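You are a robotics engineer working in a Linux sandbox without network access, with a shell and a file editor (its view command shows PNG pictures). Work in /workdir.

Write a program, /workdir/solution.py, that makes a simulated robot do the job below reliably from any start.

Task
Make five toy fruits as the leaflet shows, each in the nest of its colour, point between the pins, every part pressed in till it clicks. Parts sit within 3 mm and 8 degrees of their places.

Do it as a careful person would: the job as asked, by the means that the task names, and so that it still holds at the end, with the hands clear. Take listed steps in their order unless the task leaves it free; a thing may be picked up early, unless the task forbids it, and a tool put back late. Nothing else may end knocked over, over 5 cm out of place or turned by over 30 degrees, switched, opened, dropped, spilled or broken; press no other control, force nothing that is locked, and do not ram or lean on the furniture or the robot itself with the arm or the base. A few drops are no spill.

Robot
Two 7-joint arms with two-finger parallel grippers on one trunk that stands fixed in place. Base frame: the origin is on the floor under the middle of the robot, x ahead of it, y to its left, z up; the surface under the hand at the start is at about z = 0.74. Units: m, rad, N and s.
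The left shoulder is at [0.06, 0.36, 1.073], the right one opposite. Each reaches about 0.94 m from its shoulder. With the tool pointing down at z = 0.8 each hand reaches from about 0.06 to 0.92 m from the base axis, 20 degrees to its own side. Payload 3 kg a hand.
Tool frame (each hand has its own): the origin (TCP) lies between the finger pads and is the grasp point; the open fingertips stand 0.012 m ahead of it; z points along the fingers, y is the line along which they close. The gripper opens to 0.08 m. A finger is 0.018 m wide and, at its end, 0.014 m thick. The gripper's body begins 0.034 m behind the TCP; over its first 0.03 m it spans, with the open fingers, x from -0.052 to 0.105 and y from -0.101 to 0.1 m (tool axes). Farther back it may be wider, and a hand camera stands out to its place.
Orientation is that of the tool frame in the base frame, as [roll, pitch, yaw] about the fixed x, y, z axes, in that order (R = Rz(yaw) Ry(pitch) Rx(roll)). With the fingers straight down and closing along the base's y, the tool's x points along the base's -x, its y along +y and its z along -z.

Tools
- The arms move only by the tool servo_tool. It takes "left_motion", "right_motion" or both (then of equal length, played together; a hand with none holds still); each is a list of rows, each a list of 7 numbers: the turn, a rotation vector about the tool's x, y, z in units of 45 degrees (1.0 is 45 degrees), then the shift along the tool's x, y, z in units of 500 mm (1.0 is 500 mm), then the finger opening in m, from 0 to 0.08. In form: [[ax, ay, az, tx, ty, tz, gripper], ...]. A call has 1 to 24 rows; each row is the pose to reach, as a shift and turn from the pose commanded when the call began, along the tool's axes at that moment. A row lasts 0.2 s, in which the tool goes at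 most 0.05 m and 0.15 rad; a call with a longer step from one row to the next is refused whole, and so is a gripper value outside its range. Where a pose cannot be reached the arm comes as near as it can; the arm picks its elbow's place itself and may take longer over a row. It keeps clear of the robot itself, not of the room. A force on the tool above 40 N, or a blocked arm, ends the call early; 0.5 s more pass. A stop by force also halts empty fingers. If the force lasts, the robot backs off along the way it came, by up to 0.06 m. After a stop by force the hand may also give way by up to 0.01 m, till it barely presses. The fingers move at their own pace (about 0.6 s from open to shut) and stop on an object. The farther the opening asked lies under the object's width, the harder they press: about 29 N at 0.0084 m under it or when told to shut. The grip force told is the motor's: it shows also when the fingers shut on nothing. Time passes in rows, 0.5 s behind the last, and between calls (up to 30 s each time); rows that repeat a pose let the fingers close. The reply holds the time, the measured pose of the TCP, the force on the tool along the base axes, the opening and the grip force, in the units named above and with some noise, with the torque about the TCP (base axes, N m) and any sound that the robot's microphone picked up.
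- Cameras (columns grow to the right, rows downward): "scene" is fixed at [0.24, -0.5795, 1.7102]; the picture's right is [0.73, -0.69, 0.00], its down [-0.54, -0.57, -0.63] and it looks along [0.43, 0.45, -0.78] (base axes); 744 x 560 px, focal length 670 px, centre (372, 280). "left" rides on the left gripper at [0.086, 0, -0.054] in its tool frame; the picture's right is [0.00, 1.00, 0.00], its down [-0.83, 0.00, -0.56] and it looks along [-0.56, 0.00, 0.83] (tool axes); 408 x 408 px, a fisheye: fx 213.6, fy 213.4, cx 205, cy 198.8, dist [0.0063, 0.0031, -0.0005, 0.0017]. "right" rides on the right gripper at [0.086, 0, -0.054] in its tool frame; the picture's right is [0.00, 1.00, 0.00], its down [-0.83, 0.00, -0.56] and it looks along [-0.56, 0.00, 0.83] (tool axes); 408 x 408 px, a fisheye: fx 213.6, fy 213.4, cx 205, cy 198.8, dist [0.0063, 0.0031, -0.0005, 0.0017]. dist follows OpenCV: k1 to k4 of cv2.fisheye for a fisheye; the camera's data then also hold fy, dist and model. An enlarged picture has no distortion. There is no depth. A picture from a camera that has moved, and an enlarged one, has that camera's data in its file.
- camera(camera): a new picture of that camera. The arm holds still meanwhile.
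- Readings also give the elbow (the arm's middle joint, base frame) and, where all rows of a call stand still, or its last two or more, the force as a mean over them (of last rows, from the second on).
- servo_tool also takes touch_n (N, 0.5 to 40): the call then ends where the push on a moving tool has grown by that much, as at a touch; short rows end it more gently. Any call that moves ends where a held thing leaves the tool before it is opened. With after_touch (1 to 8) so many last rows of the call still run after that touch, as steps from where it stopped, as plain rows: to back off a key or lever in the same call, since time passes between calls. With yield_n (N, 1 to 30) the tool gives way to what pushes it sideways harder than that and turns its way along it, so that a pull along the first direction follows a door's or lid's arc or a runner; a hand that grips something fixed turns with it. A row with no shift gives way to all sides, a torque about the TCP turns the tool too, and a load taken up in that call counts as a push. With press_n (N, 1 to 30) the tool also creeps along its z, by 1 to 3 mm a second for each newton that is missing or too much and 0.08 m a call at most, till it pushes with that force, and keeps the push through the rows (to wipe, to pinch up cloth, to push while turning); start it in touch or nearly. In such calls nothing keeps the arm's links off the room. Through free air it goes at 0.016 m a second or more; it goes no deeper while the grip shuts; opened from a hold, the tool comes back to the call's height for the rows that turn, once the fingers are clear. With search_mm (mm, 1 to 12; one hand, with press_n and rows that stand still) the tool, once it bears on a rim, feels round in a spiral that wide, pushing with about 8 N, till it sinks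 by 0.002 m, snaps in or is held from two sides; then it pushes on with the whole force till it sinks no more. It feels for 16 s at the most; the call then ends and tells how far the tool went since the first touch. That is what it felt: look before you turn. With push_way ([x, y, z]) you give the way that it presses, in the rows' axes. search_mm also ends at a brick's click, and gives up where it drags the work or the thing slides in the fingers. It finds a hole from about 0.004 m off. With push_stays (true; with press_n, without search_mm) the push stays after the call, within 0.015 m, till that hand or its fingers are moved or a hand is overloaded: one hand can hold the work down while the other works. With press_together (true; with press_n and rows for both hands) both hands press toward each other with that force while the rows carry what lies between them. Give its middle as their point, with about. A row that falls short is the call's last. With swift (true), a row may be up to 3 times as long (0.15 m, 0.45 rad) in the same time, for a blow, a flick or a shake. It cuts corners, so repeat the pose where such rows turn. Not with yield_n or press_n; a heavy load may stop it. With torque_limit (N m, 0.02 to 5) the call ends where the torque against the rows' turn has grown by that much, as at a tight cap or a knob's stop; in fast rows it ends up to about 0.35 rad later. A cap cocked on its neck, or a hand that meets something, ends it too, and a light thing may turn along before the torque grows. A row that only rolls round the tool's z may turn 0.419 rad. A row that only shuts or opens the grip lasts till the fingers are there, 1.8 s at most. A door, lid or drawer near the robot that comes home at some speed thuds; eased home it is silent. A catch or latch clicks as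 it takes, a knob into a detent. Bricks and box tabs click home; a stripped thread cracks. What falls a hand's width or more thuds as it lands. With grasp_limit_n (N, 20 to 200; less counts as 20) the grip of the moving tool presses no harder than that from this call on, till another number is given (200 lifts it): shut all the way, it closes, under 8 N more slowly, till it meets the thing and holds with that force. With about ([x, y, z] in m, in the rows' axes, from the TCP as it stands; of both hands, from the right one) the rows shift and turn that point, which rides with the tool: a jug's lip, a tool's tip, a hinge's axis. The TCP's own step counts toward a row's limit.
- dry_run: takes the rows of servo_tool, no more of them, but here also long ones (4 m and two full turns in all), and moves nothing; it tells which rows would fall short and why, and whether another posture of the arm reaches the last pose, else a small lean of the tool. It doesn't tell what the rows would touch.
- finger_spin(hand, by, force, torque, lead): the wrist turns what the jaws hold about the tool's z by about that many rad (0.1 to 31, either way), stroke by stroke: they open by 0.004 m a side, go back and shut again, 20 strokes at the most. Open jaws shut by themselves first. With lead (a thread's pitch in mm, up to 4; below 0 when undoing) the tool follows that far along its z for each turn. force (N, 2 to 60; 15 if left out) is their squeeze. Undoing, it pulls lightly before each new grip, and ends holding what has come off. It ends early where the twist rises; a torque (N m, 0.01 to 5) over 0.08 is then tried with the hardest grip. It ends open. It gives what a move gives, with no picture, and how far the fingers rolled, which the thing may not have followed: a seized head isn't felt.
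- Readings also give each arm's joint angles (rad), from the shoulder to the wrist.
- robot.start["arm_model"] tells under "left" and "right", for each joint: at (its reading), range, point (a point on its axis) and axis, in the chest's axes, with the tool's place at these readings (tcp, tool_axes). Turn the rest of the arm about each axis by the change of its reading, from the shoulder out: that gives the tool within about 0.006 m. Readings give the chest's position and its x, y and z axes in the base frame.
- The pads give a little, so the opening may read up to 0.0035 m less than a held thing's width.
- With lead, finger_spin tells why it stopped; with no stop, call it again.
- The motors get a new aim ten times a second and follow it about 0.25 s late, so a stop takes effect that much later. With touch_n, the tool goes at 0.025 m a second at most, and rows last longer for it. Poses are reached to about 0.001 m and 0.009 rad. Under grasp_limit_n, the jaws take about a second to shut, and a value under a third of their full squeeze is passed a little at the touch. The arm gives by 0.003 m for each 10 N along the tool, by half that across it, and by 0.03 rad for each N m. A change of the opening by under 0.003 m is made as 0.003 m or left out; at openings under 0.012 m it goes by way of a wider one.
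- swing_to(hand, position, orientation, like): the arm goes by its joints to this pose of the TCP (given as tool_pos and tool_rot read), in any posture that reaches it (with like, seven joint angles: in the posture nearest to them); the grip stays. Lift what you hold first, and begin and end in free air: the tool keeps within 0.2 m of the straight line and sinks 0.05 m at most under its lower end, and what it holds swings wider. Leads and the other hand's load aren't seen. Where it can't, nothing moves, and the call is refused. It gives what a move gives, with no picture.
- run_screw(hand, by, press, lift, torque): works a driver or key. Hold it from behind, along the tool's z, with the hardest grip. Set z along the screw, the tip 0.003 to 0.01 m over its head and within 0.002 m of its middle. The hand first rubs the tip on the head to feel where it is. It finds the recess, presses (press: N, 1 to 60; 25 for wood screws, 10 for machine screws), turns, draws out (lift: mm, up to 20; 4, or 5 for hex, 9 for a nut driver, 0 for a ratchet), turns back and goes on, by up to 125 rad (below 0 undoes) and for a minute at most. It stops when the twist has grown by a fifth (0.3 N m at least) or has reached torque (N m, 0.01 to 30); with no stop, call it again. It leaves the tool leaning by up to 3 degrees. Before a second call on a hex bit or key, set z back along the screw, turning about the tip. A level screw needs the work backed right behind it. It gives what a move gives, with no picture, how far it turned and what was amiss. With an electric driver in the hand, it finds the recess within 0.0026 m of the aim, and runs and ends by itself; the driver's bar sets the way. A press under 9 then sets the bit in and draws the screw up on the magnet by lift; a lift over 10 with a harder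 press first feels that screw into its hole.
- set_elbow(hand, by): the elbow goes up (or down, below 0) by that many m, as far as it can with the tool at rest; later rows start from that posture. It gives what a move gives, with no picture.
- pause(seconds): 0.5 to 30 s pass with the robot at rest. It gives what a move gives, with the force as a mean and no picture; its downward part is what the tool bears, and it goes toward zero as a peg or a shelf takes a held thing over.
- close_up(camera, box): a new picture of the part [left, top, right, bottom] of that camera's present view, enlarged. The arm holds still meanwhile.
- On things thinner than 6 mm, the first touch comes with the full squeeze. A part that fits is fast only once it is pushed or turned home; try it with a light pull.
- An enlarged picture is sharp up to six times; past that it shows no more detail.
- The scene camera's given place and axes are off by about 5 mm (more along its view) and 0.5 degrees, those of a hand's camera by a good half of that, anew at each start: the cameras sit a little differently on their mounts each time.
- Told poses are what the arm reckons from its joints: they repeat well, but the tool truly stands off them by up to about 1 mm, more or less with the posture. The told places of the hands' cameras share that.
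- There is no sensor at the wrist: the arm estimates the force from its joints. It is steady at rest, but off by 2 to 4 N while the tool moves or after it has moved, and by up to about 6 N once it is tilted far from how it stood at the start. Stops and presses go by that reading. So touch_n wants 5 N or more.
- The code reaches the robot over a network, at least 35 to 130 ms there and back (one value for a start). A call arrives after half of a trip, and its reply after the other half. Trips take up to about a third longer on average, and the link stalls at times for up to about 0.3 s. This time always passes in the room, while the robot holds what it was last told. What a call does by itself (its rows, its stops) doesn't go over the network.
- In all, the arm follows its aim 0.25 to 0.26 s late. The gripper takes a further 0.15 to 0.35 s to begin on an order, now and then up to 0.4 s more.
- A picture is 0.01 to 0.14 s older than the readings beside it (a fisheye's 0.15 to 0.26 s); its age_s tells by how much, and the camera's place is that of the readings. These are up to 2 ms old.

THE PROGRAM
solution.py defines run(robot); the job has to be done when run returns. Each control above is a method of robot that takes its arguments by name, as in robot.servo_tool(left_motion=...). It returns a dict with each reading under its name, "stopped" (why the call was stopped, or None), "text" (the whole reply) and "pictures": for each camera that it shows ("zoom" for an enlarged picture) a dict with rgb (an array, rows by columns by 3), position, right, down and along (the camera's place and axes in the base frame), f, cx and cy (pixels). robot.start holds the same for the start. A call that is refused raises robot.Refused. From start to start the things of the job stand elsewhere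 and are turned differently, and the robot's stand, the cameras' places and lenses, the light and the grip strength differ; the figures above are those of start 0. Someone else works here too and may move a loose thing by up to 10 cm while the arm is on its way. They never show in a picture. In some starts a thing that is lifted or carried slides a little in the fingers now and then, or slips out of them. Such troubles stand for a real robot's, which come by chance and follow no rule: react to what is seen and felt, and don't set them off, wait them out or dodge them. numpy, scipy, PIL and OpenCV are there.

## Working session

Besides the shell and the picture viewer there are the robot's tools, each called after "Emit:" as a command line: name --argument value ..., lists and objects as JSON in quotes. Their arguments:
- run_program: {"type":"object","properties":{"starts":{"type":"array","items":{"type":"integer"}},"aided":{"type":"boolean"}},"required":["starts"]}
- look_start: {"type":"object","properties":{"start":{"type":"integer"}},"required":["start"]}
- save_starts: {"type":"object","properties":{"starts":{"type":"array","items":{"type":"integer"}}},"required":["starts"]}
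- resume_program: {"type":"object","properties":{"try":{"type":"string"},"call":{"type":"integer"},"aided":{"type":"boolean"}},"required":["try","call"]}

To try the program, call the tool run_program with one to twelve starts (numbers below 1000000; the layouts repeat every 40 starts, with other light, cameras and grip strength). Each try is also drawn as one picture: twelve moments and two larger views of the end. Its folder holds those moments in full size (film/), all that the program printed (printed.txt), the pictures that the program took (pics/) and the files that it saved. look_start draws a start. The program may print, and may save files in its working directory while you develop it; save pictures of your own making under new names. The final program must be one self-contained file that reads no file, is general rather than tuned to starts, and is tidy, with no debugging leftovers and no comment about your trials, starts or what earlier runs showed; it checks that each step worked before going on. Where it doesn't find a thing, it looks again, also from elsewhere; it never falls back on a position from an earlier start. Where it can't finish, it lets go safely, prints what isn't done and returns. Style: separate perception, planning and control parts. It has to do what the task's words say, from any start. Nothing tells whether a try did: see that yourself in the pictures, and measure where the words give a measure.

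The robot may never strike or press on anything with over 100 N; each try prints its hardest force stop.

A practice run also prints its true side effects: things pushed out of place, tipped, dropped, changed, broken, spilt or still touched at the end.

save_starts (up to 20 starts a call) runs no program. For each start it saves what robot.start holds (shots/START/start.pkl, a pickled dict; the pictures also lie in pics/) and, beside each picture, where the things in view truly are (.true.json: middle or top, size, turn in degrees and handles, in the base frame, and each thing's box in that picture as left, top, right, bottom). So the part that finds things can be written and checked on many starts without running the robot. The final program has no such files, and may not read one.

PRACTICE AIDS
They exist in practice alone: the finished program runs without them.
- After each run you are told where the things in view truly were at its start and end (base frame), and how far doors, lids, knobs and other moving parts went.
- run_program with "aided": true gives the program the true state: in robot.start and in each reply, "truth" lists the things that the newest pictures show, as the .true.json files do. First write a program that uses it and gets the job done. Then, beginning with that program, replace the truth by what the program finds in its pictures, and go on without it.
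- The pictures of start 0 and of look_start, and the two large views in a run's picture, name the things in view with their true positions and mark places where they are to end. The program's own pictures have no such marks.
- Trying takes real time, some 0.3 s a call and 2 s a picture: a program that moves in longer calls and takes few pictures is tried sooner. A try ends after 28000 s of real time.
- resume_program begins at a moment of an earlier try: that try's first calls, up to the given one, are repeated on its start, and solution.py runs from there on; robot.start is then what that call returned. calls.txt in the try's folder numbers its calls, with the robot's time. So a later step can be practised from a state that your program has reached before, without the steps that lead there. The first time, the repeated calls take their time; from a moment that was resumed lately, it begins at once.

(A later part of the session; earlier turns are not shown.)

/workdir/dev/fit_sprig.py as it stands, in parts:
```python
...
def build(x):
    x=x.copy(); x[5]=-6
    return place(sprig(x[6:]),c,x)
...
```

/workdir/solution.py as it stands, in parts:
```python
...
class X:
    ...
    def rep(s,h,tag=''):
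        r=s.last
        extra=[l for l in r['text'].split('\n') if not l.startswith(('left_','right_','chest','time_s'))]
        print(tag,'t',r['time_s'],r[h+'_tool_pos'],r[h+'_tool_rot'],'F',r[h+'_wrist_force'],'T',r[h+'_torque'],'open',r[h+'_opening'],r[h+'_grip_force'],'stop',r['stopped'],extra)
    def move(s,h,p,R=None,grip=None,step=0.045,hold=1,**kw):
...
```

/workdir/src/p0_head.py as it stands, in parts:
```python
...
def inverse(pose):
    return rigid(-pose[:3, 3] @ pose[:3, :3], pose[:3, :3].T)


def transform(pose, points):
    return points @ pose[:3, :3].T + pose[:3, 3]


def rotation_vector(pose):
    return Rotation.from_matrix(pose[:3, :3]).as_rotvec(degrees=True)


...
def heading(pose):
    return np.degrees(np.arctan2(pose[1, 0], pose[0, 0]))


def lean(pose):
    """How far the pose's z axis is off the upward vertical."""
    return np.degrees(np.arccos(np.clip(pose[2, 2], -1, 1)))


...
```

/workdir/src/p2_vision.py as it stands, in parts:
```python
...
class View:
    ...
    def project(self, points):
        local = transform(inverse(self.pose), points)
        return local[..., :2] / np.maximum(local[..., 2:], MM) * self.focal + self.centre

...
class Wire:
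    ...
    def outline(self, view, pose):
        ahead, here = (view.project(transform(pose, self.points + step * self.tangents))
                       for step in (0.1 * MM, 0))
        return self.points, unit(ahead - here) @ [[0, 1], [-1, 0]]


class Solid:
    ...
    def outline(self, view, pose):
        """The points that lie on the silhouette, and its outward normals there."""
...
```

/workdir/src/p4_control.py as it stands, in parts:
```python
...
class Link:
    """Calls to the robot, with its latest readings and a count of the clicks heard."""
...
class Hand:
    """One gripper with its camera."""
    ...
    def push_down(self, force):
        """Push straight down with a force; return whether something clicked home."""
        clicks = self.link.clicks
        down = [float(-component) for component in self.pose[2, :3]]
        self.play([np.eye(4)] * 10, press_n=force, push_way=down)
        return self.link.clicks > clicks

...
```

```bash
cd /workdir && cat src/p5_job.py
```

```text
GOOD_FIT = 0.62
ATTEMPTS = 9
HIGH_VIEWS = [(0.58, -0.3, 1.0), (0.58, 0.15, 1.0)]
LOW_VIEWS = [(x, y, 0.94) for x in (0.68, 0.48) for y in (-0.1, -0.42, 0.25)]


class Job:
    def __init__(self, robot):
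        self.link = Link(robot)
        self.hands = {side: Hand(self.link, side) for side in ("left", "right")}
        self.arms = {side: hand.arm for side, hand in self.hands.items()}
        self.world = World()
        self.active = None

    # Moving about

    def travel(self, hand, goal, exact=False):
        obstacles = self.world.obstacles([hand.load] if hand.load else [])
        hand.move(*route(hand.arm, hand.pose, goal, hand.opening, obstacles), exact=exact)

    def park(self, hand):
        home = shift(0.42, 1.25 * hand.arm.shoulder[1], 1.0) @ HAND_DOWN
        if distance(hand.pose, home) > 0.03:
            self.travel(hand, home)

    def take_hand(self, side):
        """Give one hand the table, with the other out of its way."""
        for hand in self.hands.values():
            if hand.side != side:
                self.park(hand)
        self.active = side
        return self.hands[side]

    def nearest_hand(self, tool):
        """The hand that takes a pose with ease, the one at work if it can."""
        return self.take_hand(max(self.arms, key=lambda side: min(self.arms[side].reserve(tool), 0.02)
                                  + 0.005 * (side == self.active)))

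    # Finding things

    def scan(self, place):
        """Pictures of the table round a place, from above it."""
        hand = self.take_hand("left" if place[1] > 0 else "right")
        hand.set_jaws(0.08)
        self.travel(hand, shift(*place) @ HAND_DOWN)
        camera = (hand.pose @ hand.mount)[:3, 3]
        height = camera[2] - PART_Z
        tiles = camera + grid([0.12, 0.75], [-0.58, 0, 0.58], [-1]) * height
        return hand, [hand.look(tile, 0.45 * np.linalg.norm(tile - camera)) for tile in tiles]

    def calibrate_cameras(self):
        for hand in self.hands.values():
            hand.set_jaws(0.08)
            self.park(hand)
        for side, hand in self.hands.items():
            for x in (0.42, 0.34, 0.5):
                self.travel(hand, shift(x, 0.7 * hand.arm.shoulder[1], 0.92) @ HAND_DOWN)
                if hand.calibrate():
                    break
            else:
                raise Trouble(f"the {side} camera does not show the finger pads")

    def locate_leaflet(self):
        hand = self.take_hand("right")
        target = np.array([0.92, -0.1, TABLE_Z + 0.08])
        views = []
        for y in (0.02, -0.26):
            yaw = np.degrees(np.arctan2(target[1] - y, 0.42))
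            self.travel(hand, shift(0.52, y, 1.02) @ turn("z", yaw) @ turn("y", -28) @ HAND_DOWN)
            views.append(hand.look(target, 0.4))
        fit = find_leaflet(views)
        if fit.quality > 0.15:
            self.world.leaflet = fit.pose

    def locate_jig(self):
        for place in HIGH_VIEWS + LOW_VIEWS:
            hand, views = self.scan(place)
            guess = rough_jig(views)
            above = shift(*np.clip(guess[:2, 3], -0.45, 0.68), 0.95) @ HAND_DOWN
            hand = self.nearest_hand(above)
            self.travel(hand, above)
            view = hand.look(guess[:3, 3], 0.19)
            fit = fit_jig(view, guess, 6)
            colours = label_colours(view, fit.pose)
            if fit.quality > GOOD_FIT and len(set(colours)) == len(colours):
                self.world.jig = fit.pose
                self.world.nests = [Nest(*pair) for pair in zip(colours, LABEL_OFFSETS)]
                return
        raise Trouble("the jig was not found")

    def survey(self, colours):
        """Look for every loose part of some colours, from more places while any is missing."""
        world = self.world
        sightings = {colour: [] for colour in colours}
        for place in HIGH_VIEWS + LOW_VIEWS:
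            wanted = [colour for colour in colours if len(sightings[colour]) < len(world.loose(colour))]
            if not wanted:
                break
            hand, views = self.scan(place)
            for colour in wanted:
                tried = []
                for spot in (spot for view in views for spot in coloured_spots(view, colour)):
                    known = tried + [fit.pose[:3, 3] for _, fit in sightings[colour]]
                    if any(np.linalg.norm(spot - other) < 0.022 for other in known):
                        continue
                    if not world.may_lie_at(spot, colour):
                        continue
                    tried.append(spot)
                    kind, fit = identify(hand.look(spot, 0.045), colour, spot)
                    if (fit.quality > 0.72 and TABLE_Z - 0.01 < fit.pose[2, 3] < TABLE_Z + 0.06
                            and all(distance(fit.pose, other.pose) > 0.015 for _, other in sightings[colour])):
                        sightings[colour].append((kind, fit))
        for colour in colours:
            world.assign(colour, sightings[colour])

    def confirm(self, hand, part, within=0.02):
        """Measure a loose part anew from close by; it counts as missing if it isn't there."""
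        view = hand.look(part.pose[:3, 3], 0.038)
        fit = find_part(view, part.kind, part.colour, around(part.pose, [0], [-20, 20]), within,
                        spread=(4, 4, 4, 2, 2, 10))
        part.missing = fit.quality < GOOD_FIT
        if part.missing:
            raise Trouble(f"the {part} is not where it was")
        part.pose = fit.pose

    def measure_seat(self, hand, kind, nest, tool):
        """Measure a seat from close by with the hand that is to use it, turned as it will be."""
        world = self.world
        if kind == "back":
            label = (world.jig @ shift(y=nest.offset))[:3, 3]
            self.travel(hand, look_pose(tool, label + [0, 0, 0.01]))
            fit = fit_jig(hand.look(label, 0.07), world.jig, 2)
            if fit.quality > 0.45:
                world.jig = fit.pose
        else:
            back = nest.parts["back"]
            self.travel(hand, look_pose(tool, back.pose[:3, 3]))
            fit = fit_outline([hand.look(back.pose[:3, 3], 0.032)], SHAPES["back"], back.colour, back.pose,
                              np.array([2, 2, 0.5, 0.3, 0.3, 3]), visible=lambda points: points[:, 2] > -4 * MM)
            if fit.quality > 0.5:
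                back.pose = fit.pose
        return world.seat(kind, nest)

    def measure_in_hand(self, hand, part, expected):
        """The held part's pose in the tool's frame, or None if the picture doesn't show it."""
        guess = hand.pose @ expected
        view = hand.look(guess[:3, 3], 0.03)
        fit = find_part(view, part.kind, part.colour, around(guess, [-25, -12, 0, 12, 25], [-15, 0, 15]),
                        0.008, spread=(3, 1, 3, 3, 8, 8))
        return inverse(hand.pose) @ fit.pose if fit.quality > GOOD_FIT else None

    # Handling parts

    def pick(self, hand, part, grasp):
        """Grip and lift a part; return its pose in the tool's frame."""
        def grip_pose():
            return grasp.tool(part, part.pose, self.world.floor(part.pose[:3, 3]))

        hand.set_jaws(HOLDS[part.kind].opening)
        planned = part.pose
        self.travel(hand, look_pose(grip_pose(), planned[:3, 3]))
        self.confirm(hand, part)
        if distance(part.pose, planned) > 0.01 or angle(part.pose, planned) > 12:
            raise Trouble(f"the {part} has moved")
        tool = grip_pose()
        hand.move(tool @ shift(z=-0.028), exact=True)
        if hand.feel_toward(tool):
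            if distance(hand.pose, tool) > 4 * MM:
                raise Trouble(f"the fingers met something above the {part}")
            tool = hand.pose @ shift(z=-MM)
        hand.move(tool, exact=True)
        in_hand = inverse(hand.pose) @ part.pose
        hand.set_jaws(0.0)
        if hand.opening < 0.012:
            raise Trouble(f"the fingers missed the {part}")
        hand.load, part.missing, part.pressed = part, True, False
        hand.rise(0.035)
        return in_hand

    def let_go(self, hand, part, pose):
        hand.set_jaws(max(HOLDS[part.kind].opening, hand.opening + 0.008))
        part.pose, part.missing = pose, False
        hand.move(hand.pose @ shift(z=-0.035))

    def set_down(self, hand, part, in_hand, goal):
        """Lay a held part on the table, by touch."""
        tool = goal @ inverse(in_hand)
        self.travel(hand, shift(z=0.03) @ tool)
        hand.feel_toward(shift(z=-4 * MM) @ tool, force=6)
        hand.rise(0.7 * MM)
        self.let_go(hand, part, hand.pose @ in_hand)

    def place(self, hand, part, nest, in_hand):
        """Bring a held part onto its seat; shells are pressed while they are still held."""
        seat = self.measure_seat(hand, part.kind, nest, self.world.seat(part.kind, nest) @ inverse(in_hand))
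        measured = self.measure_in_hand(hand, part, in_hand)
        if measured is None or angle(measured, in_hand) > 15 or distance(measured, in_hand) > 6 * MM:
            raise Trouble(f"the {part} has shifted in the fingers")
        tool = seat @ inverse(measured)
        hand.move(shift(z=0.03) @ tool)
        hand.move(shift(z=6 * MM) @ tool, exact=True)
        if part.kind == "sprig":
            hand.move(shift(z=1.5 * MM) @ tool, exact=True)
        elif hand.push_down(14) or hand.push_down(19):
            part.seated = True
        self.let_go(hand, part, seat)

    def press_home(self, part, nest):
        """Press a part that lies on its seat with the fingertips."""
        touch, opening = FINGERTIP_PRESS[part.kind]
        hand = self.nearest_hand(part.pose @ touch @ HAND_DOWN)
        hand.set_jaws(opening)
        seat = self.measure_seat(hand, part.kind, nest, self.world.jig @ HAND_DOWN)
        self.confirm(hand, part, within=0.008)
        if not lies_in_place(part, seat):
            part.pressed = True
            raise Trouble(f"the {part} lies askew")
        tool = rigid((part.pose @ touch)[:3, 3], seat[:3, :3]) @ HAND_DOWN @ shift(z=-FINGERTIP)
        hand.move(shift(z=0.02) @ tool)
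        hand.move(shift(z=4 * MM) @ tool, exact=True)
        part.pressed = True
        part.seated = any(hand.push_down(force) for force in (16, 23, 30))
        hand.rise(0.035)
        if part.seated:
            part.pose = seat

    def recover(self):
        """After trouble: lay down what a hand holds and bring it up clear of the table."""
        hand = self.hands[self.active]
        part = hand.load
        if part is not None and hand.opening >= 0.012:
            _, goal = min(rest_poses(self.world, part), key=lambda entry: entry[0])
            self.set_down(hand, part, inverse(hand.pose) @ rigid(hand.pose[:3, 3] - [0, 0, 0.01]), goal)
            part.missing = True
        hand.load = None
        if hand.pose[2, 3] < TRAVEL_Z:
            hand.rise(TRAVEL_Z - hand.pose[2, 3])

    def next_part(self, kind, nest):
        """The part for a seat, looked for if need be. Of the sprigs, strays near the jig go first."""
        colour = "leaf" if kind == "sprig" else nest.colour
        parts = [part for part in self.world.loose(colour) if part.kind == kind]
        if any(part.missing for part in parts):
            self.survey([colour])
        parts = [part for part in parts if not part.missing]
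        if not parts:
            raise Trouble(f"no {kind} for the {nest.colour} fruit was found")
        seat = self.world.seat(kind, nest)
        return min(parts, key=lambda part: distance(part.pose, seat))

    def assemble(self, kind, nest):
        """Get one part clicked home, trying in other ways where a step fails."""
        failed = []
        for _ in range(ATTEMPTS):
            try:
                part = self.next_part(kind, nest)
                if distance(part.pose, self.world.seat(kind, nest)) < 5 * MM and not part.pressed:
                    self.press_home(part, nest)
                else:
                    plan = plan_transfer(self.world, self.arms, part, nest, self.active, failed)
                    if plan is None:
                        raise Trouble(f"neither hand can take the {part}")
                    failed.append(plan.grasp)
                    hand = self.take_hand(plan.grasp.side)
                    in_hand = self.pick(hand, part, plan.grasp)
                    if plan.final:
                        self.place(hand, part, nest, in_hand)
                    else:
                        self.set_down(hand, part, in_hand, plan.goal)
                    failed.pop()
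                if part.seated:
                    nest.parts[kind] = part
                    return
            except Trouble as trouble:
                print(f"{nest.colour} fruit: {trouble}")
                self.recover()

    def work(self):
        self.calibrate_cameras()
        self.locate_leaflet()
        self.locate_jig()
        self.survey(list(COLOURS))
        self.world.holders = [(part.kind, part.pose) for part in self.world.parts if not part.missing]
        for batch in (self.world.nests[:1], self.world.nests[1:]):
            for step, kind in enumerate(KINDS):
                for nest in batch:
                    if len(nest.parts) == step:
                        self.assemble(kind, nest)

    def finish(self):
        for hand in self.hands.values():
            self.park(hand)
        undone = [f"{nest.colour} {kind}" for nest in self.world.nests for kind in KINDS
                  if kind not in nest.parts]
        print("Not done: " + ", ".join(undone) if undone else "All five fruits are made.")


KINDS = ("back", "sprig", "face")
# Where on a lying part the fingertips press, and how far apart they stand for it.
FINGERTIP_PRESS = {"back": (shift(z=0.8 * MM), 0.018), "sprig": (shift(4.4 * MM, 0, 3.3 * MM), 0.0),
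                   "face": (shift(z=16.8 * MM), 0.0)}


def run(robot):
    job = Job(robot)
    try:
        job.work()
    except Trouble as trouble:
        print(f"Not done: {trouble}")
    job.finish()
```

```bash
cd /workdir && cat dev/lib.py dev/t4.py dev/mont.py; ls runs/012_start1 | head -50; cat runs/012_start1/calls.txt | head -20
```

```text
import glob,pickle,sys,time
for _f in sorted(glob.glob('/workdir/src/p[0-4]*.py')): exec(compile(open(_f).read(),_f,'exec'))
np.set_printoptions(precision=2,suppress=True,linewidth=170)
def loadview(f,mount=np.zeros(6),white=np.ones(3,np.float32)):
    d=pickle.load(open(f,'rb')); h=d['hand']; st=d['state']; tool=rigid(st[h+'_tool_pos'],Rotation.from_euler('xyz',st[h+'_tool_rot']).as_matrix())
    v=View(d,tool@CAMERA_MOUNT@twist(mount),white); v.tool=tool; v.hand=h; v.opening=st[h+'_opening']; v.rgb=d['rgb']; return v
def truepose(t):
    k='back' if 'back' in t['name'] else 'face' if 'face' in t['name'] else 'sprig'; T=rigid(t['centre'])@turn('z',t['yaw']+90); c=t['name'].split()[0].replace('dark','leaf')
    if k=='sprig': return k,c,T@shift(0.0006)@turn('y',-6)
    T=T@shift(-0.0036); T[2,3]=0.7597 if k=='back' else 0.7593; return k,c,T
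def draw(v,shape,pose,text='',col=(255,255,255),im=None):
    if im is None: im=np.clip(v.image*1.2,0,255).astype(np.uint8)
    if pose is not None:
        for a in v.project(transform(pose,shape.outline(v,pose)[0]))[::2]: cv2.circle(im,tuple(np.rint(np.clip(a,-999,999)).astype(int).tolist()),1,col,-1)
    cv2.putText(im,text,(2,14),0,0.5,(0,255,255),1); return im
def sheet(ims,cols=6,out='/tmp/m.png',scale=0.75):
    ims=[cv2.resize(i,(int(408*scale),)*2,interpolation=cv2.INTER_AREA) for i in ims]; ims+=[ims[0]*0]*(-len(ims)%cols)
    cv2.imwrite(out,np.vstack([np.hstack(ims[k:k+cols]) for k in range(0,len(ims),cols)])[...,::-1])
from lib import *
import json
def world_for(s):
    st=pickle.load(open(f'shots/{s}/start.pkl','rb')); T={}
    for f in glob.glob(f'shots/{s}/pics/*.true.json'):
        for t in json.load(open(f))['things']: T[t['name']+str(t['centre'])]=t
    w=World()
    for t in T.values():
        if 'shell' in t['name'] or 'leaf sprig' in t['name']:
            k,c,P=truepose(t); p=[p for p in w.parts if p.kind==k and p.colour==c and p.missing][0]; p.pose=P; p.missing=False
    w.holders=[(p.kind,p.pose) for p in w.parts]
    p=st['pictures']['scene']; V=[]
    return st,w
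JIG={0:(680,-184),1:(630,-184),2:(630,-134),6:(580,-134),14:(680,-184),15:(630,-184),18:(580,-34),7:(580,-234),5:(630,-134),9:(700,-184),10:(680,-134),3:(650,-184)}
if __name__=='__main__':
  for s in map(int,sys.argv[1:]):
    st,w=world_for(s); arms={h:Arm(st,h) for h in('left','right')}; w.jig=shift(JIG[s][0]*MM,JIG[s][1]*MM,LABEL_Z); w.nests=[Nest(c,o) for c,o in zip(['orange','yellow','red','purple','green'],LABEL_OFFSETS)]
    far=max((p for p in w.parts if p.kind=='sprig'),key=lambda p:p.pose[0,3]); w.leaflet=shift(far.pose[0,3]+0.04,-0.1,TABLE_Z)
    print('start',s,[(a.length,a.middle_yaw,a.yaw_range,a.wrist_aside,a.wrist_back) for a in arms.values()] if s==0 else ''); act=None
    for batch in (w.nests[:1],w.nests[1:]):
        for kind in ('back','sprig','face'):
            for n in batch:
                seat=w.seat(kind,n); p=min([p for p in w.loose('leaf' if kind=='sprig' else n.colour) if p.kind==kind],key=lambda p:distance(p.pose,seat)); out=[]
                for _ in range(3):
                    t=time.time(); pl=plan_transfer(w,arms,p,n,act,[])
                    if pl is None: out.append('NONE'); break
                    g=pl.grasp; act=g.side; out.append(f"{g.side[0]} az{g.azimuth} p{g.pitch} {'F' if g.flipped else ''} c{pl.cost:.0f} r{arms[act].reserve(g.tool(p,p.pose))*1e3:.0f} {time.time()-t:.1f}s"); p.pose=pl.goal
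                    if pl.final: break
                p.seated=True; p.pose=seat; n.parts[kind]=p; print('  ',kind,n.colour,' -> '.join(out))
import sys, numpy as np
from PIL import Image, ImageDraw
def mont(files,out,cols=4,size=None):
    ims=[Image.open(f).convert('RGB') for f in files]
    w,h=size or ims[0].size
    rows=(len(ims)+cols-1)//cols
    M=Image.new('RGB',(w*cols,h*rows))
    for i,(im,f) in enumerate(zip(ims,files)):
        im=im.resize((w,h),Image.BICUBIC) if im.size!=(w,h) else im
        ImageDraw.Draw(im).text((2,2),f.split('/')[-1],fill=(255,255,0))
        M.paste(im,((i%cols)*w,(i//cols)*h))
    M.save(out)
if __name__=='__main__':
    mont(sys.argv[3:],sys.argv[1],int(sys.argv[2]))
calls.txt
far_0.pkl
far_0.png
far_1.pkl
far_1.png
far_10.pkl
far_10.png
far_11.pkl
far_11.png
far_12.pkl
far_12.png
far_13.pkl
far_13.png
far_14.pkl
far_14.png
far_2.pkl
far_2.png
far_3.pkl
far_3.png
far_4.pkl
far_4.png
far_5.pkl
far_5.png
far_6.pkl
far_6.png
far_7.pkl
far_7.png
far_8.pkl
far_8.png
far_9.pkl
far_9.png
farjig.pkl
farjig.png
film
film.png
hover_0.pkl
hover_0.png
hover_10.pkl
hover_10.png
hover_11.pkl
hover_11.png
hover_12.pkl
hover_12.png
hover_13.pkl
hover_13.png
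hover_2.pkl
hover_2.png
hover_6.pkl
hover_6.png
hover_8.pkl
1 1.8 s servo_tool
2 2.7 s servo_tool
3 2.8 s camera
4 4.4 s servo_tool
5 5.4 s servo_tool
6 5.5 s camera
7 5.6 s close_up
8 5.8 s close_up
9 6.0 s close_up
10 6.1 s close_up
11 6.3 s close_up
12 6.5 s close_up
13 6.7 s close_up
14 6.8 s close_up
15 7.0 s close_up
16 7.2 s close_up
17 7.4 s close_up
18 7.5 s close_up
19 7.7 s close_up
20 7.9 s close_up
```

```bash
cd /workdir && cat > dev/hook.py <<'EOF'


# ======================= dev hook =======================
import pickle as _pk, time as _tm, traceback as _tb
np.set_printoptions(precision=2, suppress=True, linewidth=170)
_LOG = open("log.txt", "w", buffering=1)
_S = dict(n=0, t=0.0, truth={}, ov=0, save=SAVE_VIEWS)
def _log(*a):
    print(f"[{_S['n']:4d} {_S['t']:6.1f}]", *a, file=_LOG)
def _p(T):
    return f"({T[0,3]*1e3:.1f},{T[1,3]*1e3:.1f},{T[2,3]*1e3:.1f}) h{heading(T):.1f} l{lean(T):.1f}"
def _d(T):
    return f"d{np.round(T[:3,3]*1e3,1)} r{np.round(rotation_vector(T),1)}"
_print = print
def print(*a, **k):
    if "file" not in k: _log("PRINT", *a)
    _print(*a, **k)
_call = Link.call
def _c(self, name, **kw):
    _S['n'] += 1
    r = _call(self, name, **kw)
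    _S['t'] = r.get('time_s', _S['t'])
    if r.get('truth'):
        _S['truth'] = r['truth']
    heard = [l for l in r['text'].splitlines() if l.startswith('heard')]
    opts = {k: v for k, v in kw.items() if not k.endswith('motion') and k not in ('box', 'camera', 'push_way')}
    if r.get('stopped') or heard or opts:
        side = 'left' if 'left_motion' in kw else 'right'
        _log('   call', name, opts, 'STOPPED ' + str(r['stopped']) if r.get('stopped') else '', heard, r.get(side + '_wrist_force'), r.get(side + '_tool_pos'), r.get(side + '_opening'))
    return r
Link.call = _c
_look = Hand.look
def _l(self, point, radius):
    v = _look(self, point, radius); v.n = _S['n']; v.tool = self.pose; v.side = self.side; v.opening = self.opening; v.truth = _S['truth']
    if _S['save']:
        _pk.dump(dict(rgb=np.clip(v.image, 0, 255).astype(np.uint8), pose=v.pose, focal=v.focal, centre=v.centre, tool=v.tool, side=v.side, opening=v.opening, truth=v.truth), open(f"v{v.n:04d}.pkl", "wb"))
    return v
Hand.look = _l
def _ov(v, shape, pose, text):
    im = np.clip(v.image * 1.2, 0, 255).astype(np.uint8)
    try:
        for a in v.project(transform(pose, shape.outline(v, pose)[0]))[::2]:
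            cv2.circle(im, tuple(np.rint(np.clip(a, -999, 999)).astype(int).tolist()), 1, (255, 255, 255), -1)
    except Exception: pass
    cv2.putText(im, f"{getattr(v,'n',0)} " + text, (2, 14), 0, 0.5, (0, 255, 255), 1)
    cv2.imwrite(f"ov{getattr(v,'n',0):04d}.jpg", im[..., ::-1])
def _terr(v, kind, colour, pose):
    tr = getattr(v, 'truth', None)
    if not tr: return ''
    tr = tr['things'] if isinstance(tr, dict) else tr
    c = [t for t in tr if (('leaf sprig' in t['name']) if kind == 'sprig' else (colour in t['name'] and 'shell' in t['name']))]
    if not c: return ''
    ctr = transform(pose, np.array([-0.0006 if kind == 'sprig' else 0.0036, 0, 0]))
    t = min(c, key=lambda t: np.linalg.norm(np.array(t['centre'])[:2] - ctr[:2]) + 0.003 * (kind not in t['name']))
    return f"ERR {np.round((ctr - t['centre']) * 1e3, 1)} yaw {(heading(pose) - t['yaw'] - 90 + 180) % 360 - 180:.1f} [{t['name']}]"
_fp = find_part
def find_part(view, kind, colour, *a, **k):
    t = _tm.process_time(); f = _fp(view, kind, colour, *a, **k)
    _log(f"  find {kind} {colour} q{f.quality:.2f} {_p(f.pose)} {_terr(view, kind, colour, f.pose)} {_tm.process_time()-t:.1f}s")
    _ov(view, SHAPES[kind], f.pose, f"{kind} {colour} q{f.quality:.2f}")
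    return f
_fj = fit_jig
def fit_jig(view, *a, **k):
    f = _fj(view, *a, **k); _log(f"  jig q{f.quality:.2f} {_p(f.pose)}"); _ov(view, LABELS, f.pose, f"jig q{f.quality:.2f}"); return f
_fl = find_leaflet
def find_leaflet(views):
    t = _tm.process_time(); f = _fl(views); _log(f"  leaflet q{f.quality:.2f} {_p(f.pose)} {_tm.process_time()-t:.1f}s"); return f
_cm = calibrate_mount
def calibrate_mount(*a):
    f = _cm(*a); _log(f"  mount q{f.quality:.2f} {_d(inverse(CAMERA_MOUNT) @ f.pose)}"); return f
_pt = plan_transfer
def plan_transfer(world, arms, part, *a, **k):
    t = _tm.process_time(); p = _pt(world, arms, part, *a, **k)
    _log(f"PLAN {part} at {_p(part.pose)}:", p and f"{p.grasp} final={p.final} cost {p.cost:.0f} goal {_p(p.goal)}", f"{_tm.process_time()-t:.1f}s"); return p
def _wrap(name):
    f = getattr(Job, name)
    def g(self, *a, **k):
        _log(name, *[str(x) if isinstance(x, (str, Part, list)) else getattr(x, 'side', None) or getattr(x, 'colour', '') for x in a])
        r = f(self, *a, **k)
        if isinstance(r, np.ndarray) and r.shape == (4, 4): _log("  ->", name, _p(r), _d(r) if name in ('pick', 'measure_in_hand') else '', {s: h.opening for s, h in self.hands.items()})
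        return r
    setattr(Job, name, g)
for _n in WRAP:
    if hasattr(Job, _n): _wrap(_n)
_run = run
def run(robot):
    try:
        _run(robot)
    except Exception:
        _log(_tb.format_exc()); _print(_tb.format_exc())
    _log("END cpu", _tm.process_time())
    _print("calls", _S['n'], "time", _S['t'])
EOF
cat > build.sh <<'EOF'
#!/bin/bash
# usage: build.sh [dev [save]]
cd /workdir
cat src/p[0-5]*.py > solution.py
if [ "$1" = dev ]; then
  echo "SAVE_VIEWS = $([ "$2" = save ] && echo True || echo False)" >> solution.py
  echo "WRAP = 'calibrate_cameras locate_leaflet locate_jig survey measure_seat measure_in_hand pick let_go set_down place press_home recover assemble finish turn_over hand_over inspect'.split()" >> solution.py
  [ -f dev/extra.py ] && cat dev/extra.py >> solution.py
  cat dev/hook.py >> solution.py
fi
python3 -c "import ast;ast.parse(open('/workdir/solution.py').read())" && wc -l solution.py
EOF
chmod +x build.sh; ./build.sh dev save
```

```text
1343 solution.py
```

Emit:
run_program --starts '[7]' --aided true

```text
start 7: the program ran to its end; ended at 713 s after 668 calls; force stops 0; side effects: none; picture: runs/013_start7/film.png
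truly, at the start (base frame, m): orange back shell middle [0.506, 0.132, 0.752], turned -79.0 degrees; dark leaf sprig middle [0.779, -0.048, 0.758], turned -93.0 degrees; orange face shell middle [0.632, -0.484, 0.768], turned -130.0 degrees; yellow back shell middle [0.607, 0.039, 0.752], turned -119.0 degrees; dark leaf sprig middle [0.771, -0.108, 0.758], turned -104.0 degrees; yellow face shell middle [0.683, -0.531, 0.768], turned -75.0 degrees; red back shell middle [0.496, 0.072, 0.752], turned -34.0 degrees; dark leaf sprig middle [0.763, -0.171, 0.758], turned -95.0 degrees; red face shell middle [0.573, -0.459, 0.768], turned -100.0 degrees; purple back shell middle [0.611, 0.104, 0.752], turned 56.0 degrees; dark leaf sprig middle [0.755, -0.233, 0.758], turned -89.0 degrees; purple face shell middle [0.561, -0.526, 0.768], turned -160.0 degrees; green back shell middle [0.554, 0.083, 0.752], turned -164.0 degrees; dark leaf sprig middle [0.747, -0.293, 0.758], turned -100.0 degrees; green face shell middle [0.622, -0.546, 0.768], turned -95.0 degrees; sprig rest middle [0.763, -0.17, 0.748], turned -97.0 degrees
truly, at the end (base frame, m): orange back shell middle [0.628, -0.11, 0.762], turned -90.0 degrees; dark leaf sprig middle [0.887, -0.089, 0.742], turned -20.0 degrees; orange face shell middle [0.628, -0.11, 0.78], turned -90.0 degrees; yellow back shell middle [0.628, -0.172, 0.762], turned -89.0 degrees; dark leaf sprig middle [0.605, -0.11, 0.771], turned -89.0 degrees; yellow face shell middle [0.628, -0.172, 0.78], turned -89.0 degrees; red back shell middle [0.628, -0.234, 0.762], turned -90.0 degrees; dark leaf sprig middle [0.605, -0.172, 0.771], turned -92.0 degrees; red face shell middle [0.628, -0.234, 0.78], turned -90.0 degrees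; purple back shell middle [0.628, -0.296, 0.762], turned -90.0 degrees; dark leaf sprig middle [0.605, -0.234, 0.771], turned -88.0 degrees; purple face shell middle [0.561, -0.526, 0.768], turned -160.0 degrees; green back shell middle [0.628, -0.358, 0.762], turned -90.0 degrees; dark leaf sprig middle [0.766, -0.323, 0.742], turned -50.0 degrees; green face shell middle [0.622, -0.546, 0.768], turned -95.0 degrees; peg board middle [0.618, -0.509, 0.756], turned -110.0 degrees
purple fruit: the purple back shell lies askew
purple fruit: the sprig is not where it was
purple fruit: no sprig for the purple fruit was found
purple fruit: no sprig for the purple fruit was found
purple fruit: the right arm fell short
purple fruit: the fingers met something above the sprig
purple fruit: no sprig for the purple fruit was found
purple fruit: the right arm fell short
purple fruit: no sprig for the purple fruit was found
purple fruit: the right arm fell short
green fruit: the fingers met something above the sprig
green fruit: no sprig for the green fruit was found
green fruit: the sprig slipped out of the fingers
green fruit: no sprig for the green fruit was found
green fruit: no sprig for the green fruit was found
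green fruit: no sprig for the green fruit was found
green fruit: no sprig for the green fruit was found
green fruit: no sprig for the green fruit was found
green fruit: no sprig for the green fruit was found
Not done: purple sprig, purple face, green sprig, green face
calls 668 time 713.0
```

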